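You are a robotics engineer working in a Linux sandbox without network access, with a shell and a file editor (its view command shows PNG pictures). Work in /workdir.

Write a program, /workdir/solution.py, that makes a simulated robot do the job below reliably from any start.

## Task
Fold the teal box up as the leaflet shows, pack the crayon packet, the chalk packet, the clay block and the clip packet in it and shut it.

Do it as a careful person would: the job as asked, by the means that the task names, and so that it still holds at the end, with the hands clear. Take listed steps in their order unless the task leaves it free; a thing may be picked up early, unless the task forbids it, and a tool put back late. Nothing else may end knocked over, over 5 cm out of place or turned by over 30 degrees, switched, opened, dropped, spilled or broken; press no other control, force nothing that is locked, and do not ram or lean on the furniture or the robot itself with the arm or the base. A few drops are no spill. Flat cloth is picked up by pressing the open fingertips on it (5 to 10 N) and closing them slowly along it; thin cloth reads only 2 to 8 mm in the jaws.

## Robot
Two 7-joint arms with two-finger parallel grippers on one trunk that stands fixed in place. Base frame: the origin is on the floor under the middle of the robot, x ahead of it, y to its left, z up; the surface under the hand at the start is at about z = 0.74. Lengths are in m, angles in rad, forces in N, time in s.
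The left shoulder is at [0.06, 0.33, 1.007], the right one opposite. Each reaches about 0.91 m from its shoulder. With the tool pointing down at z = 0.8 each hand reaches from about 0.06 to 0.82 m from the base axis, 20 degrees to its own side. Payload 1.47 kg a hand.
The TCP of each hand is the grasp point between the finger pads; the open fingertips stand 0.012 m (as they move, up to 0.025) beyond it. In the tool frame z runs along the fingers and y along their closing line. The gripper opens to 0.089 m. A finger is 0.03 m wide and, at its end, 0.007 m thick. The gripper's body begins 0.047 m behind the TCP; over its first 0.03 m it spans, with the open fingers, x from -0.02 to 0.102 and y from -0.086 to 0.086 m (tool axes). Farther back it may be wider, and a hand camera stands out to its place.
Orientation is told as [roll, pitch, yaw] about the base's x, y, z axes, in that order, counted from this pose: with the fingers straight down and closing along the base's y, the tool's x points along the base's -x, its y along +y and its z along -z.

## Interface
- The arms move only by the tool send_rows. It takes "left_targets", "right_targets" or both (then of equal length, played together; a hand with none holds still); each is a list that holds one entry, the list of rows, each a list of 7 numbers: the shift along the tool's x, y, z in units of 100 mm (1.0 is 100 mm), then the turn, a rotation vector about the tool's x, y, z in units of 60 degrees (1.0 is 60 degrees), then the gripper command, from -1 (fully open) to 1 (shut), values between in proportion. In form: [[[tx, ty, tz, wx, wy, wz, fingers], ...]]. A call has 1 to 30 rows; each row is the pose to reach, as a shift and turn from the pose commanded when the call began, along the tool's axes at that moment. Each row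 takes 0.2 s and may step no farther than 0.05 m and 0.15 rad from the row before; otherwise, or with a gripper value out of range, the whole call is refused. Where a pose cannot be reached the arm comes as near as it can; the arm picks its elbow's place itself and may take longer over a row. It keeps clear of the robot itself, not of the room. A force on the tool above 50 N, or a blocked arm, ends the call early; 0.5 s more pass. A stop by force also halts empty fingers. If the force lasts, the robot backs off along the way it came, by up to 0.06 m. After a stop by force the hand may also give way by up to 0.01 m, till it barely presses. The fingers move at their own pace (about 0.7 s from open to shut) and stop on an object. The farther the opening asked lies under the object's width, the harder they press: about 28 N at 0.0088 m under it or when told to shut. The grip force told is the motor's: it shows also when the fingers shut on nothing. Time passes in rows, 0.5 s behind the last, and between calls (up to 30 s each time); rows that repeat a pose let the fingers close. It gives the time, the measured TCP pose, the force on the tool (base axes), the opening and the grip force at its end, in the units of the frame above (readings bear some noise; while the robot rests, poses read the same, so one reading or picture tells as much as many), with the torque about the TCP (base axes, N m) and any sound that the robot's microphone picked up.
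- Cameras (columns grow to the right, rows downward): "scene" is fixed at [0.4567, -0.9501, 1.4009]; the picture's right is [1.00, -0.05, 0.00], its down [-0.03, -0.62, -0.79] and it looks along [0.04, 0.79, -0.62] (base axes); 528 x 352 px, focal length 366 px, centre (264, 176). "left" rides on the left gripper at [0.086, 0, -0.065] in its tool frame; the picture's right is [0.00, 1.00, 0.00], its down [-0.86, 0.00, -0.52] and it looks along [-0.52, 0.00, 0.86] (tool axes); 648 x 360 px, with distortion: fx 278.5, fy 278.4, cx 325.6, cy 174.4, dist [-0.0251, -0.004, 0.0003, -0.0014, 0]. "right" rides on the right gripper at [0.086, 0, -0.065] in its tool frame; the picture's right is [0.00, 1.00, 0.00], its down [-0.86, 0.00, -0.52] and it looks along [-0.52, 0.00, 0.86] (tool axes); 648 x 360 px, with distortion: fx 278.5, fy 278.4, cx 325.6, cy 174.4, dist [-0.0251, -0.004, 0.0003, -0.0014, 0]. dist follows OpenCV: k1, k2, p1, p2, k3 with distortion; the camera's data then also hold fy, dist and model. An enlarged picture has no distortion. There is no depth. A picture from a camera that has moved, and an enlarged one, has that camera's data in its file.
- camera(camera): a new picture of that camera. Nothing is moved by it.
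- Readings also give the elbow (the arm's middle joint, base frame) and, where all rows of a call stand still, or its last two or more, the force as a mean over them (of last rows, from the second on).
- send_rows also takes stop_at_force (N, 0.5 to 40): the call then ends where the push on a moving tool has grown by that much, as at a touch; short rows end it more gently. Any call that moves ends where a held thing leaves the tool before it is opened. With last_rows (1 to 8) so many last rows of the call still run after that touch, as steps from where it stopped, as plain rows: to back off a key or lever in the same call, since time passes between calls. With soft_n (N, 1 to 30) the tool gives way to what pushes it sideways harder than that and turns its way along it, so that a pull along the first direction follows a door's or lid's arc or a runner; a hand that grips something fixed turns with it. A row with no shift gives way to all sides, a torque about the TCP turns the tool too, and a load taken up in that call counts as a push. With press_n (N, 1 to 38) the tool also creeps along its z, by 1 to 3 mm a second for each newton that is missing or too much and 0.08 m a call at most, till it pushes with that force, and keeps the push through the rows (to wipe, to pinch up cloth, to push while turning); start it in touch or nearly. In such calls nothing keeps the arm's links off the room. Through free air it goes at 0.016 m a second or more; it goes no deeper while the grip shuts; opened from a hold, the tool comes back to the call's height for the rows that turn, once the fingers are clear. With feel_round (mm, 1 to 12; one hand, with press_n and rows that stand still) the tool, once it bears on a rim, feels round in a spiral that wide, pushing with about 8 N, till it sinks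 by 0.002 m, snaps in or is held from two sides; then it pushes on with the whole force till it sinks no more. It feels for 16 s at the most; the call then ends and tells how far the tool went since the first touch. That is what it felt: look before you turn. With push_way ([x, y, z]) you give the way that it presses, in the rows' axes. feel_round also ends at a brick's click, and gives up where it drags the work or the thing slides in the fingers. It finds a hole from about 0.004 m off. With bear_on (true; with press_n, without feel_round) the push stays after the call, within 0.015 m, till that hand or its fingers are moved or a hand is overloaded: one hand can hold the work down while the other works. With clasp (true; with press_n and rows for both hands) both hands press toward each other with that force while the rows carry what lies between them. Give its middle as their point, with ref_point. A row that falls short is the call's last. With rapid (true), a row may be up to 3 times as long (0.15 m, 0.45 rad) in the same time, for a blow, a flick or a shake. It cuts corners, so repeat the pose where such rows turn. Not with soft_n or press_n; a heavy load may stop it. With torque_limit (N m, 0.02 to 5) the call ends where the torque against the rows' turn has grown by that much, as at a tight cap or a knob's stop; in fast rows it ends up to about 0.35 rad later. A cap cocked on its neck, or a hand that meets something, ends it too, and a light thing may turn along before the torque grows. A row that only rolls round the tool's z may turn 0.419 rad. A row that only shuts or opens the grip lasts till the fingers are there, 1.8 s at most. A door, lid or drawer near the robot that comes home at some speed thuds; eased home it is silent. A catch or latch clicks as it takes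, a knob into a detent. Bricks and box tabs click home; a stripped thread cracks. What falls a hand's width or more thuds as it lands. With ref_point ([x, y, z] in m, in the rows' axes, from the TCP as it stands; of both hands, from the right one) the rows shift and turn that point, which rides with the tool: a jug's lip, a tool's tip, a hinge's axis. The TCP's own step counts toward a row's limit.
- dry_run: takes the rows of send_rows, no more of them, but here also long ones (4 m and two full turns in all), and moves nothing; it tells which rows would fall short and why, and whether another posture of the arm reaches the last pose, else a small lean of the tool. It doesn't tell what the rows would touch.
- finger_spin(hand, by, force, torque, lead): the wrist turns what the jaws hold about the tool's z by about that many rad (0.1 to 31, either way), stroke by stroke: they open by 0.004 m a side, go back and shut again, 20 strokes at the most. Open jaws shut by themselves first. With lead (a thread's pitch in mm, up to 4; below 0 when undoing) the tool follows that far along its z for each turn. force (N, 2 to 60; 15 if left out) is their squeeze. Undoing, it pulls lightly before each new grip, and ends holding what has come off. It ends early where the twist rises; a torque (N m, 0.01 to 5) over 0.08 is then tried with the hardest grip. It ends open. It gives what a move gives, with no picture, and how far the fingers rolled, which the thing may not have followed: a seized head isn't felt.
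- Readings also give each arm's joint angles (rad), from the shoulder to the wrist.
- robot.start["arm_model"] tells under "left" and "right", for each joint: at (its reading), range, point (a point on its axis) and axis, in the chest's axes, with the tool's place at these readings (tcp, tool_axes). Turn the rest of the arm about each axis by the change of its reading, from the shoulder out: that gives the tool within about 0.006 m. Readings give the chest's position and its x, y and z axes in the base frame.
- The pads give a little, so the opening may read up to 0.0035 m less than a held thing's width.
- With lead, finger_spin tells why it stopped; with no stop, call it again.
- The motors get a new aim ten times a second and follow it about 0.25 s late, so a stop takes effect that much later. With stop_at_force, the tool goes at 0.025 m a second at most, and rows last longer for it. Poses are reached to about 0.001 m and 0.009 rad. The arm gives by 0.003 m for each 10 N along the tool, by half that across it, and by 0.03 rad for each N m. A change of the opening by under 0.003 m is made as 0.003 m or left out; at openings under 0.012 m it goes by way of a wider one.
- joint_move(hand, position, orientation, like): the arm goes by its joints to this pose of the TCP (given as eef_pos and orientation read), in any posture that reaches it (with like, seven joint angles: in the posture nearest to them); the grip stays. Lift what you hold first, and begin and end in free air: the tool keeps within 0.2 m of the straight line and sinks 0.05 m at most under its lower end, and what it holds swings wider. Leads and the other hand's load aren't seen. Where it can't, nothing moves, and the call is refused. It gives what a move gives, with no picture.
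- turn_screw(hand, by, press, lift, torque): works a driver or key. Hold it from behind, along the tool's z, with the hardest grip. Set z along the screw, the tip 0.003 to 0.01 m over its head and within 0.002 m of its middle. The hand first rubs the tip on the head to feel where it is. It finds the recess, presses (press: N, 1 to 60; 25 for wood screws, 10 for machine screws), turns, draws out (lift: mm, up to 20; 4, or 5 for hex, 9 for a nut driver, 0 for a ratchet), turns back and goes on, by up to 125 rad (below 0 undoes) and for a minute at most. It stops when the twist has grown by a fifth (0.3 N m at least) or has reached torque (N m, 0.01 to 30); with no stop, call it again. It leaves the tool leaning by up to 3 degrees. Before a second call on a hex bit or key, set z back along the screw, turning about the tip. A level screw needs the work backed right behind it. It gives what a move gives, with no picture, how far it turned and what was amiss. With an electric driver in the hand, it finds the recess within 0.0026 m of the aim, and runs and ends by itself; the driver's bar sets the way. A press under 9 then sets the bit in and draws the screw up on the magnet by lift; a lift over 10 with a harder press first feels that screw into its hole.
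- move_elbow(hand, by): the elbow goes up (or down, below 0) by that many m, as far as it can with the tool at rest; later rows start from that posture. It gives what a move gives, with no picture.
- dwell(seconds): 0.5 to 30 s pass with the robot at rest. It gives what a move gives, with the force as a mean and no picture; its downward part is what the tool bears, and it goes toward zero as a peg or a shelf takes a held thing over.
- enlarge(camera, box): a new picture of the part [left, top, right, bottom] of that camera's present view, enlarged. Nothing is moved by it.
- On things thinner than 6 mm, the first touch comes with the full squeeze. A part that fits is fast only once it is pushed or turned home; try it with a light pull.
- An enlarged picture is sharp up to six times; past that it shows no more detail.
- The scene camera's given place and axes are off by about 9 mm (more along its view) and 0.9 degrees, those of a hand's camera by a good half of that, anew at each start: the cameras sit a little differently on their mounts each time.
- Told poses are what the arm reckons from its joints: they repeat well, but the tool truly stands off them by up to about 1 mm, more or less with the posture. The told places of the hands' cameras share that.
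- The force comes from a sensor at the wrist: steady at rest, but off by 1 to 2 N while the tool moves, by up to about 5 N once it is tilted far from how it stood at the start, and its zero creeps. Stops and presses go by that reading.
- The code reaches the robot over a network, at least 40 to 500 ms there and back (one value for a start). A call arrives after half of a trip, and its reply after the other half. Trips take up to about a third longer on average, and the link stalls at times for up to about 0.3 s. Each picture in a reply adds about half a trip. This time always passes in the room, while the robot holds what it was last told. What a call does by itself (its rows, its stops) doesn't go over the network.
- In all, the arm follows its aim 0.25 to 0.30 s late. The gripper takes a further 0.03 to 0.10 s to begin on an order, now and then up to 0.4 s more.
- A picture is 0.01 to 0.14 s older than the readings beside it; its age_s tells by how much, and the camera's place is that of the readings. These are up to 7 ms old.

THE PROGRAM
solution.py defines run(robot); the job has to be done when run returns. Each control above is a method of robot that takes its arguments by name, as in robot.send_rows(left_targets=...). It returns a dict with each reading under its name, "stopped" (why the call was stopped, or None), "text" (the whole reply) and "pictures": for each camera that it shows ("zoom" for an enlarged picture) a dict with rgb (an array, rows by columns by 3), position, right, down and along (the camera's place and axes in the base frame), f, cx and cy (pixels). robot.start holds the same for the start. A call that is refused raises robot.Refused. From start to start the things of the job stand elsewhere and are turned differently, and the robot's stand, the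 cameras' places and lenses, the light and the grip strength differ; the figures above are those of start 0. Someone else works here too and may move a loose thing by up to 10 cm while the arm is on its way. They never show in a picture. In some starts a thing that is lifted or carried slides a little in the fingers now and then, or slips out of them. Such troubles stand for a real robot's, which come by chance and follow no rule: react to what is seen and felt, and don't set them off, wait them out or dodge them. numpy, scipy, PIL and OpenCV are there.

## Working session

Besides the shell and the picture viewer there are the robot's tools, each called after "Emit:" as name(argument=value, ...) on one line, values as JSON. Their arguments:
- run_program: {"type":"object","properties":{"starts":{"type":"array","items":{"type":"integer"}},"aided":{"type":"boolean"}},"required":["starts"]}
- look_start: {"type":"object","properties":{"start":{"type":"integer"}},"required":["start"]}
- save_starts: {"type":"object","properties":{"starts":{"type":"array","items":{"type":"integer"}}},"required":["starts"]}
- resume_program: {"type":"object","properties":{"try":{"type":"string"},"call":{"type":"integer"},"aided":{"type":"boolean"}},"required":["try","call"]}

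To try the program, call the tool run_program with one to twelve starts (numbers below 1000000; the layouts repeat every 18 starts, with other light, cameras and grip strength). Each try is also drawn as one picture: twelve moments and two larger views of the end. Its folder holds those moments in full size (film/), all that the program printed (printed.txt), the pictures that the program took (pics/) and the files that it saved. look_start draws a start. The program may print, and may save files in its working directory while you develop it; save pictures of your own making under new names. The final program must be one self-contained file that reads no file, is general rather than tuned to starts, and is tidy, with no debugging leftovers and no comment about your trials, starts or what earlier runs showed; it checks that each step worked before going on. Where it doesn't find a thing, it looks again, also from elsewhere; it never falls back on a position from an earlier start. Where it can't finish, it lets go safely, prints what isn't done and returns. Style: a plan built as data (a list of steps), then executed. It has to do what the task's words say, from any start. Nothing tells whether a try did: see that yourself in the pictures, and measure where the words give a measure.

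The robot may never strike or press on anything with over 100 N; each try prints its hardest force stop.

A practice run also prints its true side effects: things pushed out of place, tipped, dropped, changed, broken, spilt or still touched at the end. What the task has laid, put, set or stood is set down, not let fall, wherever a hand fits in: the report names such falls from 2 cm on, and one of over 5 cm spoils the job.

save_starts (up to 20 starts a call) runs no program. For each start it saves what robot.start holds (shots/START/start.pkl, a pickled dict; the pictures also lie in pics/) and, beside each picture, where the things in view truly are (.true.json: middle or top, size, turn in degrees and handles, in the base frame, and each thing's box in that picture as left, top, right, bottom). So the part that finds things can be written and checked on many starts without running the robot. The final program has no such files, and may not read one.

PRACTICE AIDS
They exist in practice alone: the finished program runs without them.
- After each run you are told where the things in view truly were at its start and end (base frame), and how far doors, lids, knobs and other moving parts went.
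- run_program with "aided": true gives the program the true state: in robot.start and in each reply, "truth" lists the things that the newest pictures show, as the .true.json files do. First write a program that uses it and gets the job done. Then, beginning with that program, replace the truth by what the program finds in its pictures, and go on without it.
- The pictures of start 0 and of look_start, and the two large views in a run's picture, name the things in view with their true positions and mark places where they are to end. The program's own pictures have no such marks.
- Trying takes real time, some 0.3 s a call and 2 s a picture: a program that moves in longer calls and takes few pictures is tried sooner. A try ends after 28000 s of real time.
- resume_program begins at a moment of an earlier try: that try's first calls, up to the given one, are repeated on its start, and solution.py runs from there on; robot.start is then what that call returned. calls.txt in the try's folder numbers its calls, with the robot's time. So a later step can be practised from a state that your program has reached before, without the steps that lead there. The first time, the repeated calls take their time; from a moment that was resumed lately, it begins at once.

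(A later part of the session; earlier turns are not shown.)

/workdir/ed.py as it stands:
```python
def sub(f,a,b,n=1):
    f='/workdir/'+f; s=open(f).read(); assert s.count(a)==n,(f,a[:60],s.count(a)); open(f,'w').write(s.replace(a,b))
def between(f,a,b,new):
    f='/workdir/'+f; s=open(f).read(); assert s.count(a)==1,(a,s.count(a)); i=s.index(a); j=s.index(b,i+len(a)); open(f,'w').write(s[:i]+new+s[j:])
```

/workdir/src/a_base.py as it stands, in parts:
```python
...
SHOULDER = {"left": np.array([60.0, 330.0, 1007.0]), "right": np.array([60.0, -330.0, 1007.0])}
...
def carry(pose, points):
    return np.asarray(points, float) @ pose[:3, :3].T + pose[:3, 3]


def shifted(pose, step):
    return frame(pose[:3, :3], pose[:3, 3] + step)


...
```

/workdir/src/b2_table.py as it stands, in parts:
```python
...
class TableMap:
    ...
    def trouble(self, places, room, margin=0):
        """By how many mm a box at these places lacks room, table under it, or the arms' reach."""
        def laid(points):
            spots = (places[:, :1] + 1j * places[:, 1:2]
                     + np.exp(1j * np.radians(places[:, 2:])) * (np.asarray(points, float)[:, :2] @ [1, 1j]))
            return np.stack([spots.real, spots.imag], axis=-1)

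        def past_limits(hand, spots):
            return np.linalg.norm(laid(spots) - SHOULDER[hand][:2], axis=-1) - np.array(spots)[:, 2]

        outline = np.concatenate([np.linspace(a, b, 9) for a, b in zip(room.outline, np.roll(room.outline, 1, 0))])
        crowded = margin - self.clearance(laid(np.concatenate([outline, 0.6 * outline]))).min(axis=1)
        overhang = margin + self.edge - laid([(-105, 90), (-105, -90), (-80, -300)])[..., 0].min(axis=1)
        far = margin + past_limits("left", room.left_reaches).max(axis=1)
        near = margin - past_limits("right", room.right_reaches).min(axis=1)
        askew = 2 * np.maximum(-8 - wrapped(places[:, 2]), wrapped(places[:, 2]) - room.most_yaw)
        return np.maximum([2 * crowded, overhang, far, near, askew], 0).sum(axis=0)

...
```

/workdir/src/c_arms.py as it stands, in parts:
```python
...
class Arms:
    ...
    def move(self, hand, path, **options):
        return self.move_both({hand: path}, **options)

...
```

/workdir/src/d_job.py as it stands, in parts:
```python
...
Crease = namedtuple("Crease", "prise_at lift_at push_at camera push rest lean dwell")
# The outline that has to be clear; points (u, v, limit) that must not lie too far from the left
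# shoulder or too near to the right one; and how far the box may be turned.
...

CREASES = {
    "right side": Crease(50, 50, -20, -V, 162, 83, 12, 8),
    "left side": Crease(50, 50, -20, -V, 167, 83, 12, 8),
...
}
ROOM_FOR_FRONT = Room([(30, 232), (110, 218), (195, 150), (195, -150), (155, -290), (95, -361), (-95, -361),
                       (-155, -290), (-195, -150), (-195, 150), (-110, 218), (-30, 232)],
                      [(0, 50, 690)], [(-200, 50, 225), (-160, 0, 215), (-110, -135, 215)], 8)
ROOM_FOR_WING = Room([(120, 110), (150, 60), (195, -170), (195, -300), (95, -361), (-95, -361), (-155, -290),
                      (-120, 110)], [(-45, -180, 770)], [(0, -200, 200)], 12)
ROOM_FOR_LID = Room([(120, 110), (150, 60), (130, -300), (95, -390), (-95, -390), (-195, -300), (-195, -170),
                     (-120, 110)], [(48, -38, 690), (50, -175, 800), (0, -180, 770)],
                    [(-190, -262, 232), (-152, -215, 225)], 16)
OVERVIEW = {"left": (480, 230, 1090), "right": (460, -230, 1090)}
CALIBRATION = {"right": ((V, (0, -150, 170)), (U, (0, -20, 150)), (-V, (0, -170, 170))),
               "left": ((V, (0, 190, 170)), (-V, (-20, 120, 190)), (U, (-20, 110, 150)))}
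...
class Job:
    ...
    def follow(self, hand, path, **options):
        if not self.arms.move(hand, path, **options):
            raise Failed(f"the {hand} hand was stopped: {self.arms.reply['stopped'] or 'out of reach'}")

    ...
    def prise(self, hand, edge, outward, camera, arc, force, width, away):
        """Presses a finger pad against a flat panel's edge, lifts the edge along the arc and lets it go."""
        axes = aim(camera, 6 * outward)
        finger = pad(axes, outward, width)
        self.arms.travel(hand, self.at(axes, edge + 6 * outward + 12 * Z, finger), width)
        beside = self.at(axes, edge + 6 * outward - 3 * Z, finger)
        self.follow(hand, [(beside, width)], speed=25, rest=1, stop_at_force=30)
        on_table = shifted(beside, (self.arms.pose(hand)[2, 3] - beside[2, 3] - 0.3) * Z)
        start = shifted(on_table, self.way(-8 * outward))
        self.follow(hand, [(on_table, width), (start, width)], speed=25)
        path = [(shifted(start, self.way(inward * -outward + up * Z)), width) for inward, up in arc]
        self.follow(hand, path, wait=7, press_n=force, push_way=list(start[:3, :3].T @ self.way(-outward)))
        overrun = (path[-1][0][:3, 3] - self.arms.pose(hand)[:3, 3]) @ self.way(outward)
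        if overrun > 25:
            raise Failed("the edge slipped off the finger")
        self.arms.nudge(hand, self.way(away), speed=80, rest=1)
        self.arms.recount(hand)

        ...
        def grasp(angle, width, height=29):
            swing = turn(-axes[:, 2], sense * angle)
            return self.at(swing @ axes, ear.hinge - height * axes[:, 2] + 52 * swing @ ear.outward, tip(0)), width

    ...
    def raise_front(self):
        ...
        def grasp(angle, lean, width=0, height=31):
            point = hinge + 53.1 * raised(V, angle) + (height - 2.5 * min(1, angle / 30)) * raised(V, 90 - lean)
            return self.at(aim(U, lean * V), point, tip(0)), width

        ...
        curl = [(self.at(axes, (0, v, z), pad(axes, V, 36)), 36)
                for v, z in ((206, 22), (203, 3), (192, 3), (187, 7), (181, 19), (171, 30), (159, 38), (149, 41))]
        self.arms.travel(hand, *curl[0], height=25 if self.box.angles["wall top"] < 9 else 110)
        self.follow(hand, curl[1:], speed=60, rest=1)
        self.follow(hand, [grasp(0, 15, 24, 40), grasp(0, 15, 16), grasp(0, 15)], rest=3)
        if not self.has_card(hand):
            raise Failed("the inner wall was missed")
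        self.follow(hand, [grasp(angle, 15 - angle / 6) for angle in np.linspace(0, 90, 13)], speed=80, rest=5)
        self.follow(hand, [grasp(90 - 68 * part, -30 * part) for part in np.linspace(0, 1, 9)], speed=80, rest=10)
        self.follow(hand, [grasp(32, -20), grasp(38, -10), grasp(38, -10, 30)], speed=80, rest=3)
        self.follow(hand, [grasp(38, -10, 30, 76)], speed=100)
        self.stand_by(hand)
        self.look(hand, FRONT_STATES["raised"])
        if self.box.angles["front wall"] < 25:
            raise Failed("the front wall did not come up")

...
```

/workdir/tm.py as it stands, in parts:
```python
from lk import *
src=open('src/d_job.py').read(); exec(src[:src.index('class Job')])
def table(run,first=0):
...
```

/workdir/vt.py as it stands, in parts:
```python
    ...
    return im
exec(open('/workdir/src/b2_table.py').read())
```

```bash
cd /workdir && cat src/e_pack.py build.py dev.py ed.py lg.sh ev.py
```

```text
    # ------------------------------------------------------------ packing

    def is_packed(self, packet, seen):
        """Whether the packet lies at its place; after repeated tries, anywhere clear of the walls will do."""
        inside = self.in_box(rectangle(packet.size, packet_pose(seen)))[:, :2]
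        at_slot = seen.miss < 2.5 and np.linalg.norm(inside.mean(axis=0) - packet.slot) < 6
        return (at_slot or self.placings[packet] > 2) and (np.abs(inside + (0, 2)) < (90, 69)).all()

    @staticmethod
    def above_packet(seen, height, width):
        """The pose with the fingertips, `width` apart, that high above what the packet lies on."""
        camera = heading(wrapped(seen.yaw + 17, 180) - 17)
        return frame(aim(camera), seen.foot + (height + tip(width)[2]) * Z), width

    def find_packet(self, packet):
        """Looks for a packet from high up, then from close by until it is seen to lie still."""
        hand = "left"
        vantages = [frame(aim(U, -31 * U), OVERVIEW[hand]), self.at(aim(U), (40, 20, 200)),
                    frame(aim(-V), (520, 150, 1020)), frame(aim(V), (520, 200, 1020))]
        for vantage in vantages:
            self.arms.travel(hand, vantage, OPEN, height=150)
            seen = sight_packet(self.view(hand), packet)
            for _ in range(4):
                if seen is None:
                    break
                self.arms.settle(hand, *self.above_packet(seen, 90, OPEN))
                view, before = self.view(hand), seen
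                seen = sight_packet(view, packet)
                if seen and seen.miss < 4 and np.linalg.norm(seen.foot - before.foot) < 25:
                    return seen, view
        raise Failed("the packet was not found")

    def hindrances(self, packet, view):
        """Points on the other packets in the view, and on both sides of the box's walls."""
        outlines = [rectangle(size, self.box.pose, 56) for size in ((190, 154), (210, 180))]
        for other in PACKETS.values():
            seen = other is not packet and sight_packet(view, other)
            if seen and seen.miss < 4:
                outlines.append(rectangle(other.size, packet_pose(seen), other.size[2]))
        return np.concatenate(outlines)

    def feel_down(self, seen, start, end, width):
        """Lowers the fingertips between two heights until they touch. Gives the height that they came to."""
        hand = "left"
        self.arms.travel(hand, *self.above_packet(seen, start + 50, width), height=0)
        self.follow(hand, [self.above_packet(seen, start + 22, width)], speed=100)
        self.arms.move(hand, [self.above_packet(seen, end, width)], speed=60, stop_at_force=4)
        return carry(self.arms.pose(hand), tip(width))[2] - seen.foot[2]

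    def slide_packet(self, packet, seen, shift):
        """Slides a packet along under the fingertips."""
        hand, (_, width, height) = "left", packet.size
        self.feel_down(seen, height, height - 10, width - 22)
        self.arms.nudge(hand, -2 * Z, speed=30)
        self.arms.nudge(hand, shift + 2 * unit(shift), speed=25, rest=1)
        self.arms.nudge(hand, 70 * Z, speed=120)

    def pick(self, packet, seen):
        """Takes a packet by its long sides, as deep between the fingers as it will go."""
        hand, (_, width, height) = "left", packet.size
        if self.feel_down(seen, height, -9, width + 8) > 4:
            self.finger_room[packet] += 3
            raise Failed("a finger landed on something")
        self.arms.nudge(hand, 3 * Z, speed=30)
        self.carried = (packet, seen)
        self.arms.grip(hand, width - 10)
        self.check_grip()

    def check_grip(self):
        packet, _ = self.carried
        if abs(self.arms.width("left") - packet.size[1] + 1) > 4:
            self.carried, self.placings[packet] = None, 0
            raise Failed("the packet is not in the fingers")

    def set_down(self, bottom, leeway):
        """Lowers the packet until it stands, at most `leeway` above the pose `bottom`, and lets it go."""
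        hand, width = "left", self.carried[0].size[1]
        self.arms.move(hand, [(bottom, width - 10)], speed=60, stop_at_force=4)
        self.check_grip()
        if self.arms.pose(hand)[2, 3] > bottom[2, 3] + leeway:
            raise Failed("the packet met something on its way down")
        self.arms.grip(hand, width + 7)
        self.carried = None
        self.follow(hand, [(shifted(bottom, 85 * Z), width + 7)], speed=120)

    def pack(self, name):
        """Takes a packet from where it lies and sets it down at its place in the box."""
        hand, packet = "left", PACKETS[name]
        width = packet.size[1]

        def over(spot, height, opening=width - 10):
            """The pose with the packet's underside `height` above the box's floor."""
            return self.at(aim(U), (*spot, CARD + 1 + height), tip(width)), opening

        seen, view = self.find_packet(packet)
        if self.placings[packet] and self.is_packed(packet, seen):
            return
        for _ in range(3):
            shift = freeing_shift(packet, seen, self.hindrances(packet, view), self.finger_room[packet])
            if shift is None:
                break
            self.slide_packet(packet, seen, shift)
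            seen, view = self.find_packet(packet)
        self.pick(packet, seen)
        hover, _ = over((0, 140), CARRY)
        self.arms.travel(hand, hover, width - 10, height=hover[2, 3] - TABLE)
        self.check_grip()
        self.look("right")
        self.check_home()
        held = sight_packet(self.view(hand), packet, [TABLE + CARD + CARRY - sag for sag in (0, 4, 8, 12)])
        off_middle = (held.foot - hover[:3, 3]) @ hover[:3, 0] if held and held.miss < 2.5 else 0
        spot = np.subtract(packet.slot, (off_middle, 0))
        self.follow(hand, [over(spot, CARRY)], speed=120)
        self.check_grip()
        self.set_down(over(spot, -3)[0], leeway=35)
        self.placings[packet] += 1
        self.follow(hand, [over((5, spot[1]), 110, OPEN)], speed=120)
        seen = sight_packet(self.view(hand), packet)
        if seen is None or not self.is_packed(packet, seen):
            raise Failed(f"the {name} does not lie at its place")

    # ------------------------------------------------------------ shutting

    def over_lid(self, angle, reach=84, lean=None, width=OPEN, extra=(0, 0, 0)):
        """The front finger bears on the lid; as that comes down, the rear one stands behind the back wall."""
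        axes = aim(U, -(lean or np.interp(angle, (120, 159, 167, 176, 181), (40, 28, 20, 12, 7))) * V)
        thickness = np.interp(angle, (120, 150), (FINGER_END, 0))
        return self.at(axes, self.on_lid(angle, reach) + extra, pad(axes, V, width, thickness)), width

    def bring_lid_over(self):
        """The back wall must stand before the lid tips, or the wings land on the ears.

        A fresh crease between the two sees to that; with a soft one the push has to begin beside it.
        """
        hand = "right"
        if self.box.angles["lid"] < 20:
            start = min(45, self.box.angles["back wall"] + self.box.angles["lid"]) - 8
            self.arms.travel(hand, *self.over_lid(start, 134, extra=-45 * V), height=260)
            self.follow(hand, [self.over_lid(angle, 134) for angle in np.linspace(start, 92, 8)], speed=100)
            path = [self.over_lid(angle, np.interp(angle, (92, 112), (134, 84))) for angle in np.linspace(92, 159, 11)]
        else:
            self.arms.travel(hand, *self.over_lid(138, 14, 52, 28, -90 * V), height=260)
            path = [self.over_lid(*point) for point in ((138, 14, 52, 28), (146, 40, 44, 54), (153, 65, 35, 78), [159])]
        self.follow(hand, path, speed=60, rest=1, stop_at_force=15)

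    def shut(self):
        """The right hand brings the lid over and down while the left one stays the box and tucks the flap in."""
        tucker = aim(V, 25 * V)

        def left(v, z):
            return self.at(tucker, (0, v, z), flank(tucker, -V, 60)), 60

        self.begin(BACK, LID_STATES.values())
        self.stand_by("left")
        self.look("left")
        if not self.is_shut():
            self.check_home()
            self.arms.travel("left", *left(112, 70))
            self.follow("left", [left(94, 24), left(89, 24)], speed=60, stop_at_force=8)
            self.bring_lid_over()
            self.follow("left", [left(112, 34), left(112, 98), left(100, 101)], speed=100)
            if self.arms.move("left", [left(82, 88), left(67, 82)], speed=40, rest=1, stop_at_force=15):
                self.arms.move_both({"left": [left(71, 70), left(74, 66)],
                                     "right": [self.over_lid(167), self.over_lid(172)]},
                                    speed=20, rest=1, stop_at_force=15)
            self.arms.nudge("left", self.way(40 * V), speed=60)
            self.follow("right", [self.over_lid(172), self.over_lid(176)], speed=30, stop_at_force=15)
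            self.arms.move("right", [self.over_lid(181), self.over_lid(183.5)], speed=30, rest=10, stop_at_force=15)
            self.arms.nudge("right", self.way(60 * Z - 8 * V), speed=80)
            self.stand_by(*HANDS)
            self.box.angles["flap"] = 86
            self.look("left", LID_STATES["shut"])
            if not self.is_shut():
                raise Failed("the lid did not stay down")

    def is_shut(self):
        return self.box.angles["back wall"] > 80 and self.box.angles["back wall"] + self.box.angles["lid"] > 175

    # ------------------------------------------------------------ after trouble

    def let_go(self):
        """Puts a carried packet back, and takes the hands off the card and up."""
        if self.carried:
            packet, seen = self.carried
            bottom, _ = self.above_packet(seen, -2, packet.size[1])
            self.arms.travel("left", shifted(bottom, CARRY * Z), packet.size[1] - 10, height=100)
            self.set_down(bottom, leeway=np.inf)
        for hand in HANDS:
            if hand not in self.arms.pressing:
                self.arms.grip(hand, min(OPEN, max(24, self.arms.width(hand) + 6)))
                self.arms.nudge(hand, max(0, TABLE + 120 - self.arms.aimed[hand][2, 3]) * Z, speed=100)
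        self.release()
        self.arms.nudge("left", 100 * V + max(0, TABLE + 120 - self.arms.aimed["left"][2, 3]) * Z, speed=100)

    def recover(self):
        """Finds the box again, and gives it room while it is still being folded."""
        for hand in filter(self.arms.is_wound_up, HANDS):
            self.arms.unwind(hand)
        if self.table:
            self.table = TableMap(self.find_box().values(), self.box)
        if self.room:
            self.make_room(self.room)


# ---------------------------------------------------------------- the plan

Step = namedtuple("Step", "goal action thing hold", defaults=(None, None))
HOLD_FOR_BACK_EARS = Hold("left", (20, 122), 30 * V, 60)
HOLD_FOR_FRONT = Hold("right", (0, -55), -25 * V, 30, -V)
PLAN = [
    Step("find the blank", Job.survey),
    Step("slide the blank clear", Job.make_room, ROOM_FOR_FRONT),
    Step("fold the right side up", Job.crease, "right side", Hold("left", (55, 50), 25 * V)),
    Step("fold the left side up", Job.crease, "left side", Hold("left", (-45, 50), 25 * V)),
    Step("fold the left back ear in", Job.twist_ear, "left back ear", HOLD_FOR_BACK_EARS),
    Step("fold the right back ear in", Job.twist_ear, "right back ear", HOLD_FOR_BACK_EARS),
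    Step("fold the left front ear in", Job.twist_ear, "left front ear", Hold("left", (-80, 190), 35 * V, 10)),
    Step("fold the right front ear in", Job.twist_ear, "right front ear", Hold("left", (85, 190), 35 * V, 10)),
    Step("fold the front wall up", Job.raise_front, None, HOLD_FOR_FRONT),
    Step("roll the inner wall down", Job.roll_front, None, HOLD_FOR_FRONT),
    Step("slide the lid clear", Job.make_room, ROOM_FOR_WING),
    Step("fold the left wing", Job.crease, "left wing", Hold("left", (-45, -185), 25 * V)),
    Step("slide the box within reach", Job.make_room, ROOM_FOR_LID),
    Step("fold the right wing", Job.crease, "right wing", Hold("left", (50, -175), 35 * V)),
    Step("fold the flap", Job.crease, "flap", Hold("left", (0, -180), 25 * V, 0, U)),
    Step("fold the back wall up", Job.raise_back, None, Hold("left", (0, 30), 22 * V, 40)),
    *(Step(f"pack the {name}", Job.pack, name) for name in PACKETS),
    Step("shut the lid", Job.shut),
]
ATTEMPTS = 6


def perform(job, step):
    if step.hold:
        job.hold(step.hold)
    step.action(job, *([] if step.thing is None else [step.thing]))


def achieve(job, step):
    """Performs a step; after trouble it lets go, looks anew and tries again. Tells whether it worked."""
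    for attempt in range(ATTEMPTS):
        try:
            if attempt:
                job.recover()
            perform(job, step)
            return True
        except (Failed, job.robot.Refused) as trouble:
            print(f"Could not {step.goal}: {trouble}")
        try:
            job.let_go()
        except (Failed, job.robot.Refused) as trouble:
            print(f"Could not let go: {trouble}")
    return False


def run(robot):
    job = Job(robot)
    for index, step in enumerate(PLAN):
        if not achieve(job, step):
            print("Not done:", ", ".join(rest.goal for rest in PLAN[index:]))
            return
    print("The box is folded, packed and shut.")
"""build.py [final] | build.py FIRST LAST [RUN]  -> solution.py"""
import sys,json,glob,re
parts=[open('/workdir/src/'+f).read().strip('\n') for f in('a_base.py','b_vision.py','b2_table.py','c_arms.py','d_job.py','e_pack.py')]
src='\n\n\n'.join(parts[:5])+'\n\n'+parts[5]+'\n'
if sys.argv[1]!='final':
    first,last=int(sys.argv[1]),int(sys.argv[2]); state=None
    if len(sys.argv)>3:
        d=glob.glob(f'/workdir/runs/{sys.argv[3]}')[0]
        i,t,state=[s for s in map(json.loads,open(d+'/states.txt')) if s[0]==first][-1]
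        calls=[l for l in open(d+'/calls.txt')]
        print('state time',t); 
        for l in calls:
            m=re.findall(r'(\d+\.\d+) s',l) or re.findall(r'(\d+\.\d+)',l)
            if m and abs(float(m[0])-t)<0.35: print(l.strip()[:100])
    src+=open('/workdir/dev.py').read().replace('__FIRST__',str(first)).replace('__LAST__',str(last)).replace('__STATE__',repr(state)).replace('__FILE__','True')
open('/workdir/solution.py','w').write(src)
import os
if os.environ.get('PROBE'): open('/workdir/solution.py','a').write('\n'+open(os.environ['PROBE']).read())


# ================================================================ development wrapper
import json as _json, sys as _sys, traceback as _tb
_FIRST, _LAST, _STATE = __FIRST__, __LAST__, __STATE__
_log = open('log.txt', 'w', buffering=1) if __FILE__ else _sys.stdout
_T = {'t': 0, 'truth': {}, 'job': None, 'n': 0, 'p': 0}
_short = lambda n: ''.join(w[0] for w in n.replace('teal box ', '').replace('lid wing', 'wing').replace('lid flap', 'flap').split())
def _say(*a): print('%4.0f' % _T['t'], *a, file=_log)
def _r(a, k=1): return ' '.join('%.*f' % (k, x) for x in np.ravel(a))
def _wrap_robot(robot):
    class R:
        start, Refused = robot.start, robot.Refused
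        def __getattr__(s, name):
            def call(**kw):
                r = getattr(robot, name)(**kw); _T['t'] = r.get('time_s', _T['t']); _T['n'] += 1; _T['p'] += name == 'camera'
                if 'truth' in r:
                    _T['truth'].update({t['name']: t for t in r['truth']})
                extra = [l for l in r['text'].split('\n') if 'heard' in l or 'stopped' in l or 'short' in l]
                if extra and 'held thing' in extra[0]: extra = ['held thing ' + extra[0][8:30]] + extra[1:]
                if extra: _say('    >>', ' | '.join(extra)[:150])
                return r
            return call
    return R()
def _angles():
    a = {_short(n): t['now'] for n, t in _T['truth'].items() if 'now' in t}; old = _T.get('shown', {})
    ch = {k: v for k, v in a.items() if abs(v - old.get(k, 0)) >= 2}; _T['shown'] = {**old, **ch}
    return ' '.join('%s%.0f' % kv for kv in ch.items())
_mb = Arms.move_both
def _move_both(s, paths, **kw):
    ok = _mb(s, paths, **kw); job = _T['job']; f = _sys._getframe(1); names = []
    while f and len(names) < 3:
        if f.f_code.co_name not in ('move', 'follow', 'nudge', 'grip'): names.append('%s:%d' % (f.f_code.co_name, f.f_lineno))
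        f = f.f_back
    for h in paths:
        off = np.linalg.norm(s.pose(h)[:3, 3] - s.aimed[h][:3, 3]); F = s.force(h)
        if job.box is not None and (not names[0].startswith('travel') or off > 3):
            _say('  ', names[0], h[0], _r(job.in_box(carry(s.pose(h), tip(s.width(h))))), 'w%.1f' % s.width(h), 'F', _r(job.box.pose[:3, :3].T @ F, 0), 'off%.0f' % off if off > 3 else '', '' if ok else 'STOP', _angles())
    for h in paths:
        if names[0].startswith('travel') or 'reach' in s.reply['text'] or _T.get('joints'):
            with open('joints.txt', 'a') as f: print('%4.0f' % _T['t'], _T.get('step'), names[1], h[0], _r(np.degrees(s.reply[h + '_joint angles']), 0), '| tcp', _r(s.pose(h)[:3, 3], 0), '| elb', _r(1000 * np.array(s.reply[h + '_elbow']), 0), '| cam %.0f' % unaim(s.pose(h)[:3, :3])[0], 'REACH' if 'out of reach' in s.reply['text'] else '', file=f)
    return ok
Arms.move_both = _move_both
_fits = Job.fits
def _fits2(s, box, view, leeway=1):
    ok = _fits(s, box, view, leeway)
    if box is not None and (not ok or box is not _T.get('lastbox')):
        _T['lastbox'] = box
        b = _T['truth'].get('teal box'); tr = {_short(n): t['now'] for n, t in _T['truth'].items() if 'now' in t}
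        e = _r([box.place[0] - 1000 * b['centre'][0], box.place[1] - 1000 * b['centre'][1], wrapped(box.place[2] - b['yaw'] - 180)]) if b else ''
        d = ' '.join('%s%.0f' % (_short(n), box.angles[n]) + ('/%.0f' % tr[_short(n)] if _short(n) in tr else '') for n in s.doubt
                     if abs(box.angles[n] - (s.box.angles[n] if s.box else 0)) > 1.5 or abs(box.angles[n] - tr.get(_short(n), box.angles[n])) > 4)
        _say(' LOOK' if ok else ' BADLOOK', '#%d' % _T['p'], _r(box.place), '|', e, '| e%.2f n%d m%.0f' % (box.error, box.count, mismatch(box, view)), d)
    return ok
Job.fits = _fits2
_sp = sight_packet
def sight_packet(view, packet, level=()):
    g = _sp(view, packet, level); n = [k for k in PACKETS if PACKETS[k] is packet][0]; t = _T['truth'].get(n)
    _say(' SIGHT #%d' % _T['p'], n[:5], None if g is None else _r(g.foot) + ' y%.0f m%.1f' % (g.yaw, g.miss), '|',
         _r([*(g.foot - 1000 * np.array(t['centre']) + [0, 0, packet.size[2] / 2]), wrapped(g.yaw - t['yaw'] - 90, 180)]) if g and t else '')
    return g
_uw = Arms.unwind
def _unwind(s, hand):
    _say(' UNWIND', hand, _r(np.degrees(s.reply[hand + '_joint angles']), 0)); _uw(s, hand); _say(' UNWOUND', hand, _r(np.degrees(s.reply[hand + '_joint angles']), 0), _r(s.pose(hand)[:3, 3], 0))
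Arms.unwind = _unwind
import base64 as _b64, zlib as _zl
_ROOMS = (ROOM_FOR_FRONT, ROOM_FOR_WING, ROOM_FOR_LID)
def _pack(t): return t and [_b64.b64encode(_zl.compress(np.packbits(t.things).tobytes())).decode(), float(t.edge)]
def _unpack(s):
    if not isinstance(s, list): return None
    a = np.unpackbits(np.frombuffer(_zl.decompress(_b64.b64decode(s[0])), np.uint8)).astype(bool).reshape(230, 360)
    t = TableMap.__new__(TableMap); t.things = a; t.edge = s[1]; t.to_things = 4 * (ndimage.distance_transform_edt(~a) - ndimage.distance_transform_edt(a)); return t
_view = Job.view
def _view2(s, hand):
    v = _view(s, hand); b = _T['truth'].get('teal box')
    if s.box is not None:
        with open('looks.txt', 'a') as f: print(_json.dumps(dict(n=_T['p'], t=_T['t'], hand=hand, at=v.told[:3, 3].round(1).tolist(), mount=np.r_[v.mount.on_hand, v.mount.in_room].round(3).tolist(), place=s.box.place.round(1).tolist(),
            angles={k: round(float(x), 1) for k, x in s.box.angles.items()}, doubt=s.doubt, states=s.states, step=_T.get('step'),
            truth=b and [1000 * b['centre'][0], 1000 * b['centre'][1], wrapped(b['yaw'] + 180)],
            now={n[9:].replace('lid wing', 'wing').replace('lid flap', 'flap'): t['now'] for n, t in _T['truth'].items() if 'now' in t})), file=f)
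    return v
Job.view = _view2
_perform = perform
def _state(job):
    return dict(mounts={h: np.r_[job.mounts[h].on_hand, job.mounts[h].in_room].round(3).tolist() for h in HANDS}, states=job.states, home=None if job.home is None else job.home.tolist(), clicks=job.arms.clicks, place=job.box.place.round(2).tolist(), angles={k: round(float(v), 1) for k, v in job.box.angles.items()},
                doubt=job.doubt, held=None if job.held is None else [i for i, s in enumerate(_ALL) if s.hold is job.held][0],
                room=None if job.room is None else [r is job.room for r in _ROOMS].index(True), table=_pack(job.table),
                pressing={h: [p.round(5).tolist() for p in v] for h, v in job.arms.pressing.items()},
                aimed={h: job.arms.aimed[h].round(6).tolist() for h in HANDS}, opening={h: float(job.arms.opening[h]) for h in HANDS})
def perform(job, step):
    i = [k for k, s in enumerate(_ALL) if s is step][0]
    if _T['job'] is None and _STATE:
        S = _STATE; job.box = Box(S['place'], S['angles']); job.doubt = S['doubt']; job.states = S['states']; job.home = S['home'] and np.array(S['home']); job.arms.clicks = S['clicks']; job.held = None if S['held'] is None else _ALL[S['held']].hold
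        job.room = None if S['room'] is None else _ROOMS[S['room']]; job.table = _unpack(S.get('table'))
        for h in HANDS: job.mounts[h].on_hand = np.array(S['mounts'][h][:6]); job.mounts[h].in_room = np.array(S['mounts'][h][6:])
        for h in HANDS:
            if np.linalg.norm(np.array(S['aimed'][h])[:3, 3] - job.arms.aimed[h][:3, 3]) < (35 if h in S['pressing'] else 4): job.arms.aimed[h] = np.array(S['aimed'][h]); job.arms.opening[h] = S['opening'][h]
        job.arms.pressing = {h: tuple(np.array(p) for p in v) for h, v in S['pressing'].items()}
    _T['job'] = job; _T['step'] = i
    _say('STEP', i, step.goal, '#%d' % _T['n'])
    if job.table is None and i >= 1:
        job.release(); job.table = 1; job.table = TableMap(job.find_box().values(), job.box)
    try:
        _perform(job, step)
    except Exception as e:
        _say('FAILED', i, repr(e)); raise
    if __FILE__:
        with open('states.txt', 'a') as f: print(_json.dumps([i + 1, _T['t'], _state(job)]), file=f)
_ALL = list(PLAN); PLAN[:] = _ALL[_FIRST:_LAST]
_run = run
def run(robot):
    _T['t'] = robot.start.get('time_s', 0)
    _run(_wrap_robot(robot))
def sub(f,a,b,n=1):
    f='/workdir/'+f; s=open(f).read(); assert s.count(a)==n,(f,a[:60],s.count(a)); open(f,'w').write(s.replace(a,b))
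def between(f,a,b,new):
    f='/workdir/'+f; s=open(f).read(); assert s.count(a)==1,(a,s.count(a)); i=s.index(a); j=s.index(b,i+len(a)); open(f,'w').write(s[:i]+new+s[j:])
#!/bin/bash
# lg.sh RUN [FROM TO]: short log, or the full log between two times
if [ -z "$2" ]; then grep -E "FAILED|UNWIND|BADLOOK|out of reach|50 N|short" runs/$1/log.txt | cut -c1-150; grep STEP runs/$1/log.txt | awk '{printf "%s@%s ", $3, $1}'; echo
else awk -v a=$2 -v b=$3 '$1>=a && $1<=b' runs/$1/log.txt | grep -vE "_go_on|held thing|release:" | cut -c1-150; fi
"""ev.py RUN..: refits the logged looks"""
from lk import *
from multiprocessing import Pool
def one(a):
    run,n=a
    l,v=load(run,n)
    if not l['truth'] or l['step'] in (0,None): return None
    ang={**l['angles'],**{k:x for k,x in l['now'].items() if k in l['doubt'] and l['states'] and k in l['states'][0]}}
    if l['step']==20 and l['now'].get('lid',0)>80: ang['flap']=86; ang['back wall']=88
    b=fit_box(Box(np.add(l['truth'],(2,-2,0.5)),ang),[v],l['doubt'],(16,8,4,3),16)
    return run,n,l['step'],l['hand'][0],*(b.place[:2]-l['truth'][:2]),wrapped(b.place[2]-l['truth'][2]),b.error,b.count,mismatch(b,v)
if __name__=='__main__':
    jobs=[]
    for run in sys.argv[1:]:
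        seen={int(m) for m in re.findall(r'LOOK #(\d+)',open(f'runs/{run}/log.txt').read())}
        jobs+=[(run,n) for n in sorted(seen) if n>8]
    R=[r for r in Pool(2).map(one,jobs) if r]
    for hand in 'lr':
      for name,steps in (('flat',(1,2,3)),('ears',(4,5,6,7)),('front',(8,9)),('wings',(10,11,12,13,14)),('lid',(15,16,17,18,19)),('shut',(20,))):
        A=np.array([r[4:] for r in R if r[2] in steps and r[3]==hand])
        if len(A): print(hand,name,len(A),'rms',np.sqrt((A[:,:3]**2).mean(0)),'max',abs(A[:,:3]).max(0),'e',np.percentile(A[:,3],[50,100]),'n',np.percentile(A[:,4],[0,50]),'m',A[:,5].max().round())
    for r in R:
        if r[7]>1.5 or r[9]>500 or max(abs(r[4]),abs(r[5]))>4.5: print(r[:4],np.array(r[4:]))
```

```bash
cd /workdir && ls runs | tail -12 && ./lg.sh 066_44 && grep -n "prise" runs/066_44/log.txt | cut -c1-140 | head -60
```

```text
062_start40
063_start36
064_start36
065_start38
066_start36
066_start37
066_start39
066_start41
066_start44
066_start45
066_start46
066_start48
grep: runs/066_44/log.txt: No such file or directory
grep: runs/066_44/log.txt: No such file or directory
grep: runs/066_44/log.txt: No such file or directory
```

```bash
cd /workdir && ./lg.sh 066_start44 && grep -n "prise" runs/066_start44/log.txt | cut -c1-140 | head -60; ./lg.sh 066_start45;  grep LOOK runs/066_start45/log.txt | head -20 | cut -c1-120; grep REACH runs/066_start45/joints.txt | head
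```

```text
 107 FAILED 2 Failed('the edge slipped off the finger')
 159 FAILED 2 Failed('the edge slipped off the finger')
 183  UNWIND left -98 -1 136 125 23 42 28
 218 FAILED 2 Failed('the edge slipped off the finger')
 267     >> stopped in row 11 (left hand): the force on the tool passed its limit at 50 N (the readings are from after the stop); the commanded pose i
 270 FAILED 2 Failed('the edge slipped off the finger')
 294  UNWIND left -100 -1 139 125 23 42 29
 371 FAILED 2 Failed('the right side stands at only 3 degrees')
0@0 1@40 2@83 2@132 2@192 2@243 2@322 2@415 3@461 4@508 5@553 6@581 7@622 8@665 9@714 10@747 11@770 12@813 13@840 14@882 15@925 16@981 17@1008 18@1038 19@1065 20@1094 
38: 101    prise:1011 r -139.7 49.8 2.5 w44.8 F -5 -4 13 off3  
39: 103    prise:1014 r -138.5 50.1 2.0 w47.7 F -19 2 11 off7  
40: 107    prise:1016 r -74.5 49.9 37.0 w43.5 F 0 0 -0   
56: 153    prise:1011 r -140.9 50.6 2.1 w44.5 F -3 -3 11 off4  
57: 155    prise:1014 r -138.7 50.8 1.9 w47.7 F -18 4 10 off8  
58: 159    prise:1016 r -79.8 50.3 36.7 w44.0 F 1 0 0   
77: 212    prise:1011 r -139.8 49.8 2.3 w45.1 F -4 -5 13 off3  
78: 214    prise:1014 r -138.7 50.1 1.9 w47.7 F -20 1 13 off8  
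79: 218    prise:1016 r -85.9 49.8 37.7 w43.5 F 0 0 0   
95: 263    prise:1011 r -140.6 50.6 2.5 w44.8 F -3 -4 11 off4  
96: 264    prise:1014 r -131.8 50.0 2.9 w44.0 F -0 -0 2   
100: 270    prise:1016 r -74.3 50.7 37.6 w43.5 F 0 0 0   
134: 342    prise:1011 r -139.5 50.1 2.1 w45.1 F -3 -4 13   
135: 343    prise:1014 r -131.0 50.6 2.9 w44.8 F -3 -0 5   
136: 348    prise:1016 r -100.4 50.0 37.4 w44.5 F -0 0 0   rs3
137: 349    prise:1020 r -128.5 50.1 27.5 w44.5 F 0 -0 0   
169: 434    prise:1011 r -141.1 50.1 1.7 w45.1 F -5 -6 16 off3  
170: 435    prise:1014 r -133.3 51.2 2.5 w44.8 F -6 -1 10 off3  
171: 440    prise:1016 r -115.4 48.0 33.6 w44.8 F -8 -1 1   rs40
172: 441    prise:1020 r -139.2 50.1 25.7 w43.5 F 0 0 0 off5  rs15
186: 480    prise:1011 r 139.4 51.0 2.1 w44.5 F 0 -1 5 off3  
187: 482    prise:1014 r 132.2 50.0 2.7 w45.1 F 4 -0 1   
188: 486    prise:1016 r 114.2 49.6 40.8 w45.6 F 8 -1 3   ls46
189: 487    prise:1020 r 136.4 50.4 27.1 w44.5 F -0 0 1 off7  ls19
261: 684    prise:1011 l 0.4 183.5 2.6 w36.0 F -3 2 11 off4  
262: 685    prise:1014 l 0.2 178.9 2.5 w36.5 F -1 5 2   
263: 690    prise:1016 l -0.2 147.0 54.5 w35.5 F -1 -0 0   wt10
264: 692    prise:1020 l 0.0 189.2 29.2 w35.5 F -0 -0 0   
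306: 789    prise:1011 r 126.3 -214.5 1.7 w44.8 F 0 0 5   
307: 790    prise:1014 r 120.0 -214.3 2.7 w45.1 F 4 0 2 off3  
308: 794    prise:1016 r 105.4 -214.4 34.1 w46.1 F 8 -0 3   lw44
309: 796    prise:1020 r 125.9 -214.9 20.5 w44.5 F 0 0 1 off8  lw18
331: 858    prise:1011 r -125.2 -214.7 2.6 w44.5 F -2 1 11 off3  
332: 859    prise:1014 r -119.0 -214.8 2.8 w44.8 F -5 -1 5   
333: 864    prise:1016 r -103.6 -213.2 30.4 w45.6 F -10 -0 2   rw38
334: 865    prise:1020 r -126.4 -214.9 21.7 w43.5 F 0 0 0 off5  rw14
348: 904    prise:1011 r 0.0 -331.8 2.2 w44.5 F -2 -0 6 off3  
349: 905    prise:1014 r 0.4 -324.2 2.9 w44.8 F 0 -4 0   
350: 909    prise:1016 r 0.4 -308.3 34.2 w45.6 F -2 -8 3   f45
351: 911    prise:1020 r 0.0 -330.2 21.4 w44.0 F 0 1 0 off6  f19
  46  UNWIND left -125 -27 137 96 42 65 -4
 104  BADLOOK #12 527.7 -85.1 3.9 | -10.3 -5.1 -3.1 | e1.32 n65 m7336 rs103/78 rfe-18/0 rbe-12/0
 104 FAILED 2 Failed('the right side stands at only 78 degrees')
 199     >> right hand out of reach, approached as far as the arm can: row 1 (row 1: the arm is stretched; short by 0.004 m and 0.017 rad)
 200     >> right hand out of reach, approached as far as the arm can: row 1 (row 1: the arm is stretched; short by 0.013 m and 0.07 rad)
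 202     >> right hand out of reach, approached as far as the arm can: row 1 (row 1: the arm is stretched; short by 0.01 m and 0.052 rad)
 203     >> right hand out of reach, approached as far as the arm can: row 1 (row 1: the arm is stretched; short by 0.004 m and 0.052 rad)
 223 FAILED 3 Failed('the left side stands at only 13 degrees')
 248  UNWIND left -125 -24 140 100 39 59 6
 285     >> right hand out of reach, approached as far as the arm can: row 2 (row 2: the arm is stretched; short by 0.013 m and 0.052 rad)
 286     >> right hand out of reach, approached as far as the arm can: row 1 (row 1: the arm is stretched; short by 0.009 m and 0.052 rad)
 706  BADLOOK #52 494.7 -109.7 1.0 | 0.7 -1.7 0.0 | e0.83 n107 m1313 rw110/90
0@0 1@42 2@56 2@132 3@169 3@256 4@307 5@355 6@384 7@427 8@474 9@526 10@563 11@588 12@634 13@660 14@706 15@753 16@811 17@841 18@872 19@901 20@932 
  14  LOOK #2 521.9 -69.0 -1.8 | 6.9 0.0 -0.8 | e0.44 n295 m0 
  27  LOOK #5 514.9 -71.8 -1.7 | -0.1 -2.8 -0.7 | e0.31 n776 m0 
  42  LOOK #8 513.9 -68.8 -1.8 | -1.1 0.2 -0.8 | e0.42 n591 m0 
  56  LOOK #9 514.3 -70.8 -1.7 | -0.7 -1.8 -0.7 | e0.35 n189 m0 
  61  LOOK #10 514.3 -70.5 -1.7 | -0.7 -1.5 -0.7 | e0.35 n186 m0 
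  68  LOOK #11 514.6 -70.8 -1.8 | -0.4 -1.8 0.2 | e0.37 n161 m0 
 104  BADLOOK #12 527.7 -85.1 3.9 | -10.3 -5.1 -3.1 | e1.32 n65 m7336 rs103/78 rfe-18/0 rbe-12/0
 104  LOOK #12 537.3 -81.1 7.2 | -0.7 -1.1 0.2 | e0.46 n151 m358 rs78/78 rfe-16/0 rbe-4/0
 123  LOOK #14 535.5 -80.2 7.4 | -0.5 -0.2 -0.6 | e0.29 n285 m454 rfe-16/0 rbe-1/0
 132  LOOK #15 535.8 -81.0 7.4 | -0.2 -1.0 -0.6 | e0.40 n183 m850 rfe-16/0
 137  LOOK #16 535.8 -80.8 7.4 | -0.2 -0.8 -0.6 | e0.41 n175 m851 rfe-16/0
 145  LOOK #17 536.0 -80.7 7.4 | -0.0 -0.7 -0.6 | e0.43 n146 m790 rfe-16/0
 169  LOOK #18 536.7 -80.7 7.6 | -0.3 -0.7 -0.4 | e0.37 n182 m0 rs95/95 rfe-16/-41 rbe-41/-41
 177  LOOK #19 536.3 -80.6 7.7 | -0.7 -0.6 -0.3 | e0.35 n205 m0 rfe-16/-41
 184  LOOK #20 536.4 -80.7 7.7 | -0.6 -0.7 -0.3 | e0.38 n179 m0 rfe-16/-41
 223  LOOK #21 535.3 -81.0 7.3 | -0.7 -0.0 -0.7 | e0.41 n180 m0 rfe-16/-41 ls13/12 lfe-0/0 lbe-2/0
 240  LOOK #23 534.9 -81.0 7.3 | -1.1 -1.0 -0.7 | e0.37 n257 m0 rfe-16/-41 ls11/12 lfe1/0 lbe2/0
 256  LOOK #24 535.6 -81.0 7.3 | -0.4 -1.0 -0.7 | e0.38 n216 m0 rfe-16/-41 lbe0/0
 262  LOOK #25 535.6 -81.0 7.3 | -0.4 -1.0 -0.7 | e0.39 n204 m0 rfe-16/-41
 270  LOOK #26 535.5 -81.2 7.3 | -0.5 -1.2 0.3 | e0.41 n178 m0 rfe-16/-41
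 200 3 move_both:594 r 27 77 -0 24 3 88 109 | tcp 672 -12 783 | elb 326 -197 1023 | cam -82 REACH
 200 3 perform:1456 r 27 77 -0 24 3 88 109 | tcp 672 -12 783 | elb 326 -197 1023 | cam -82 REACH
 285 3 perform:1456 r 25 76 6 26 -3 87 110 | tcp 669 -14 781 | elb 326 -199 1029 | cam -83 REACH
```

```bash
cd /workdir && ./lg.sh 066_start45 56 132; for r in 36 37 39 41 44 45 46 48; do echo $r $(grep -A3 "STEP 2 " runs/066_start$r/log.txt | grep LOOK | head -1| cut -c1-50); done; grep -B2 "STEP 2 " runs/066_start44/log.txt | head -3
```

```text
  56  LOOK #9 514.3 -70.8 -1.7 | -0.7 -1.8 -0.7 | e0.35 n189 m0 
  56 STEP 2 fold the right side up #25
  61  LOOK #10 514.3 -70.5 -1.7 | -0.7 -1.5 -0.7 | e0.35 n186 m0 
  64    hold:921 l 55.0 37.6 13.6 w29.6 F -0 -0 0   
  66    hold:928 l 55.3 37.6 9.4 w30.4 F -2 1 12 off9  
  68    hold:931 l 54.7 37.6 9.1 w31.2 F -2 -0 24 off19  
  68  LOOK #11 514.6 -70.8 -1.8 | -0.4 -1.8 0.2 | e0.37 n161 m0 
  76    prise:1011 r -138.1 49.0 2.7 w44.8 F -2 -2 8 off3  
  77    prise:1014 r -131.7 48.7 2.8 w44.4 F -2 1 1   
  81    prise:1016 r -110.7 49.1 37.2 w46.0 F -10 -1 3   rs41
  84    prise:1020 r -134.5 50.3 27.0 w44.0 F -0 -0 0 off4  rs16
  85    crease:1060 r -143.3 49.1 8.1 w30.0 F -0 0 -0   
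  89    crease:1066 r -49.2 -18.5 22.5 w30.4 F -3 1 8 off5  rs131
 100    crease:1068 r -100.4 23.4 86.3 w30.0 F 0 0 -0   rs78
 104  BADLOOK #12 527.7 -85.1 3.9 | -10.3 -5.1 -3.1 | e1.32 n65 m7336 rs103/78 rfe-18/0 rbe-12/0
 104  LOOK #12 537.3 -81.1 7.2 | -0.7 -1.1 0.2 | e0.46 n151 m358 rs78/78 rfe-16/0 rbe-4/0
 104 FAILED 2 Failed('the right side stands at only 78 degrees')
 108    let_go:1410 r -47.3 -155.6 158.1 w88.8 F -0 0 -0   
 109    let_go:1411 r -47.3 -155.6 158.1 w88.8 F -0 0 -0   
 112    _play:641 l 38.2 41.5 79.2 w29.6 F -0 0 0   
 114    let_go:1413 l 50.2 140.6 97.4 w29.6 F -0 -0 0   
 123  LOOK #14 535.5 -80.2 7.4 | -0.5 -0.2 -0.6 | e0.29 n285 m454 rfe-16/0 rbe-1/0
 132  LOOK #15 535.8 -81.0 7.4 | -0.2 -1.0 -0.6 | e0.40 n183 m850 rfe-16/0
 132 STEP 2 fold the right side up #57
36 81 LOOK #11 477.8 -206.9 7.5 | -0.2 -0.9 0.5 |
37 96 LOOK #12 479.2 -232.3 4.1 | -0.8 0.7 0.1 | e
39 71 LOOK #11 466.0 -202.0 354.8 | 1.0 1.0 -0.2 |
41 86 LOOK #11 487.1 -155.2 9.3 | 0.1 -1.2 0.3 | e
44 88 LOOK #12 367.5 -161.2 4.8 | -1.5 0.8 -0.2 |
45 61 LOOK #10 514.3 -70.5 -1.7 | -0.7 -1.5 -0.7 |
46 68 LOOK #11 472.0 -110.2 3.2 | 0.0 0.8 0.2 | e0
48 70 LOOK #11 474.7 -174.1 -0.2 | 0.7 -0.1 -0.2 |
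  78    drag:986 r 0.4 -320.6 70.1 w60.0 F 0 0 0   
  83  LOOK #11 367.9 -160.9 4.7 | -1.1 1.1 -0.3 | e0.40 n195 m0 
  83 STEP 2 fold the right side up #42
```

```bash
cd /workdir && cp -r src src_bak_066 && cat > /tmp/e1.py <<'EOF'
from ed import *
between('src/d_job.py', '# The outline that has to be clear;', '\nCREASES = {',
'''# The outline that has to be clear; points (hand, spot, limit) that must not lie too far from that
# hand's shoulder, and ones that must not lie too near to it; and how far the box may be turned.
Room = namedtuple("Room", "outline farthest nearest most_yaw")
''')
between('src/d_job.py', 'ROOM_FOR_FRONT = Room(', 'OVERVIEW = ',
'''ROOM_FOR_FRONT = Room([(30, 232), (110, 218), (195, 150), (195, -150), (155, -290), (95, -361), (-95, -361),
                       (-155, -290), (-195, -150), (-195, 150), (-110, 218), (-30, 232)],
                      [("left", (0, 50), 690), ("right", (160, 50), 660)],
                      [("right", (-200, 50), 225), ("right", (-160, 0), 215), ("right", (-110, -135), 215)], 8)
ROOM_FOR_WING = Room([(120, 110), (150, 60), (195, -170), (195, -300), (95, -361), (-95, -361), (-155, -290),
                      (-120, 110)], [("left", (-45, -180), 770)], [("right", (0, -200), 200)], 12)
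ROOM_FOR_LID = Room([(120, 110), (150, 60), (130, -300), (95, -390), (-95, -390), (-195, -300), (-195, -170),
                     (-120, 110)], [("left", (48, -38), 690), ("left", (50, -175), 800), ("left", (0, -180), 770)],
                    [("right", (-190, -262), 232), ("right", (-152, -215), 225)], 16)
''')
sub('src/b2_table.py', '''        def past_limits(hand, spots):
            return np.linalg.norm(laid(spots) - SHOULDER[hand][:2], axis=-1) - np.array(spots)[:, 2]
''', '''        def past_limits(reaches):
            return np.hstack([np.linalg.norm(laid([spot]) - SHOULDER[hand][:2], axis=-1) - limit
                              for hand, spot, limit in reaches])
''')
sub('src/b2_table.py', 'past_limits("left", room.left_reaches)', 'past_limits(room.farthest)')
sub('src/b2_table.py', 'past_limits("right", room.right_reaches)', 'past_limits(room.nearest)')
sub('src/b2_table.py', 'np.asarray(points, float)[:, :2] @', 'np.asarray(points, float) @')
sub('src/d_job.py', '''        self.follow(hand, [(on_table, width), (start, width)], speed=25)
''', '''        self.follow(hand, [(shifted(on_table, 0.8 * Z), width)], speed=25, rest=2)
        self.follow(hand, [(shifted(start, 0.8 * Z), width), (start, width)], speed=25)
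''')
sub('src/d_job.py', '''        self.follow(hand, [grasp(90 - 68 * part, -30 * part) for part in np.linspace(0, 1, 9)], speed=80, rest=10)
''', '''        self.arms.move(hand, [grasp(90 - 68 * part, -30 * part) for part in np.linspace(0, 1, 9)],
                       speed=80, rest=10, chances=0)
''')
EOF
PYTHONPATH=. python3 /tmp/e1.py && python3 build.py 2 4 066_start44; ./lg.sh 066_start37; grep -n "raise_front" runs/066_start37/log.txt | cut -c1-150
```

```text
state time 83.3
41 83.3 s send_rows
42 83.4 s camera
 397     >> left hand out of reach, approached as far as the arm can: row 9 (row 9: the arm would meet the other arm; short by 0.005 m and 0.035 rad)
 398     >> left hand out of reach, approached as far as the arm can: row 1 (row 1: the arm would meet the other arm; short by 0.01 m and 0.052 rad)
 399     >> left hand out of reach, approached as far as the arm can: row 1 (row 1: the arm would meet the other arm; short by 0.01 m and 0.052 rad)
 400     >> left hand out of reach, approached as far as the arm can: row 1 (row 1: the arm would meet the other arm; short by 0.01 m and 0.052 rad)
 401     >> left hand out of reach, approached as far as the arm can: row 1 (row 1: the arm would meet the other arm; short by 0.01 m and 0.052 rad)
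 402     >> left hand out of reach, approached as far as the arm can: row 1 (row 1: the arm would meet the other arm; short by 0.01 m and 0.052 rad)
 402 FAILED 8 Failed('the left hand was stopped: out of reach')
0@0 1@41 2@91 3@138 4@188 5@235 6@263 7@306 8@352 8@428 9@440 10@478 11@503 12@550 13@575 14@619 15@664 16@722 17@752 18@784 19@816 20@847 
135: 387    raise_front:1127 l 2.3 133.9 45.5 w36.5 F 1 4 1 off3  fw13 wt40 iw14
136: 390    raise_front:1128 l 1.1 143.6 32.9 w3.2 F 3 -4 -0 off4  fw10 wt44 iw20
137: 394    raise_front:1131 l 0.7 88.7 81.2 w2.7 F -2 4 -5   fw82 wt9 iw-1
149: 402    raise_front:1132 l 1.1 117.9 55.6 w2.7 F -3 -1 3  STOP 
```

Emit:
resume_program(try="066_start44", call=41, aided=true)

```text
start 44: the program ran to its end; ended at 268 s after 89 calls; force stops 0; side effects: art box is still touched; picture: runs/067_start44/film.png
truly, at the start (base frame, m): teal box middle [0.392, -0.173, 0.741], turned -172.0 degrees; crayon packet middle [0.466, 0.224, 0.757], turned 129.0 degrees; teal box inside top [0.392, -0.174, 0.743], turned -172.0 degrees; chalk packet middle [0.41, 0.295, 0.759], turned 129.0 degrees; clay block middle [0.364, 0.143, 0.758], turned 129.0 degrees; clip packet middle [0.308, 0.213, 0.758], turned 129.0 degrees; order board middle [0.387, 0.219, 0.744], turned 129.0 degrees; teal box left side middle [0.519, -0.155, 0.741], turned to 0.0 degrees (shut 90.0, open 0.0); teal box front wall middle [0.376, -0.06, 0.741], turned to -0.0 degrees (shut 90.0, open 0.0); teal box back wall middle [0.408, -0.285, 0.741], turned to -0.0 degrees (shut 90.0, open 0.0); teal box left front ear middle [0.503, -0.043, 0.741], turned to -0.0 degrees (shut 90.0, open 0.0); teal box wall top middle [0.372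, -0.031, 0.741], turned to -0.0 degrees (shut 90.0, open 0.0); teal box left back ear middle [0.534, -0.266, 0.741], turned to 0.0 degrees (shut 90.0, open 0.0); box leaflet middle [0.671, -0.289, 0.873], turned -89.0 degrees; teal box inner wall middle [0.368, -0.002, 0.741], turned to -0.0 degrees (shut 90.0, open 0.0); teal box right side middle [0.265, -0.19, 0.741], turned to 0.0 degrees (shut 90.0, open 0.0)
truly, at the end (base frame, m): teal box middle [0.375, -0.164, 0.741], turned 179.0 degrees; crayon packet middle [0.466, 0.224, 0.757], turned 129.0 degrees; teal box inside top [0.375, -0.166, 0.743], turned 179.0 degrees; chalk packet middle [0.41, 0.295, 0.759], turned 129.0 degrees; clay block middle [0.364, 0.143, 0.758], turned 129.0 degrees; clip packet middle [0.308, 0.213, 0.758], turned 129.0 degrees; teal box right side middle [0.272, -0.161, 0.768], turned to 86.5 degrees (shut 90.0, open 0.0); teal box front wall middle [0.378, -0.051, 0.742], turned to 0.0 degrees (shut 90.0, open 0.0); teal box right front ear middle [0.268, -0.05, 0.768], turned to -12.7 degrees (shut 90.0, open 0.0); teal box wall top middle [0.378, -0.021, 0.742], turned to 0.6 degrees (shut 90.0, open 0.0); teal box inner wall middle [0.379, 0.008, 0.742], turned to -0.0 degrees (shut 90.0, open 0.0); teal box left side middle [0.478, -0.166, 0.768], turned to 86.9 degrees (shut 90.0, open 0.0); teal box left front ear middle [0.487, -0.055, 0.768], turned to -12.9 degrees (shut 90.0, open 0.0); teal box back wall middle [0.372, -0.277, 0.742], turned to 0.0 degrees (shut 90.0, open 0.0); teal box right back ear middle [0.263, -0.273, 0.768], turned to -12.7 degrees (shut 90.0, open 0.0); teal box lid middle [0.37, -0.385, 0.742], turned to -0.1 degrees (shut 90.0, open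 0.0)
truly, parts that move: teal box left side turns from 90 (shut) to 0 (open) degrees: 0 at the start, 0 to 147 on the way, 86.9 at the end; teal box front wall turns from 90 (shut) to 0 (open) degrees: -0 at the start, -0.2 to 0.2 on the way, 0 at the end; teal box back wall turns from 90 (shut) to 0 (open) degrees: -0 at the start, -0 to 0.1 on the way, 0 at the end; teal box left front ear turns from 90 (shut) to 0 (open) degrees: -0 at the start, -28.3 to -0 on the way, -12.9 at the end; teal box wall top turns from 90 (shut) to 0 (open) degrees: -0 at the start, -0 to 0.6 on the way, 0.6 at the end; teal box left back ear turns from 90 (shut) to 0 (open) degrees: 0 at the start, -28.2 to 0.3 on the way, -12.9 at the end; teal box inner wall turns from 90 (shut) to 0 (open) degrees: -0 at the start, -0 to -0 on the way, -0 at the end; teal box right side turns from 90 (shut) to 0 (open) degrees: 0 at the start, 0 to 146.8 on the way, 86.5 at the end
Could not fold the left side up: the edge slipped off the finger
The box is folded, packed and shut.
```

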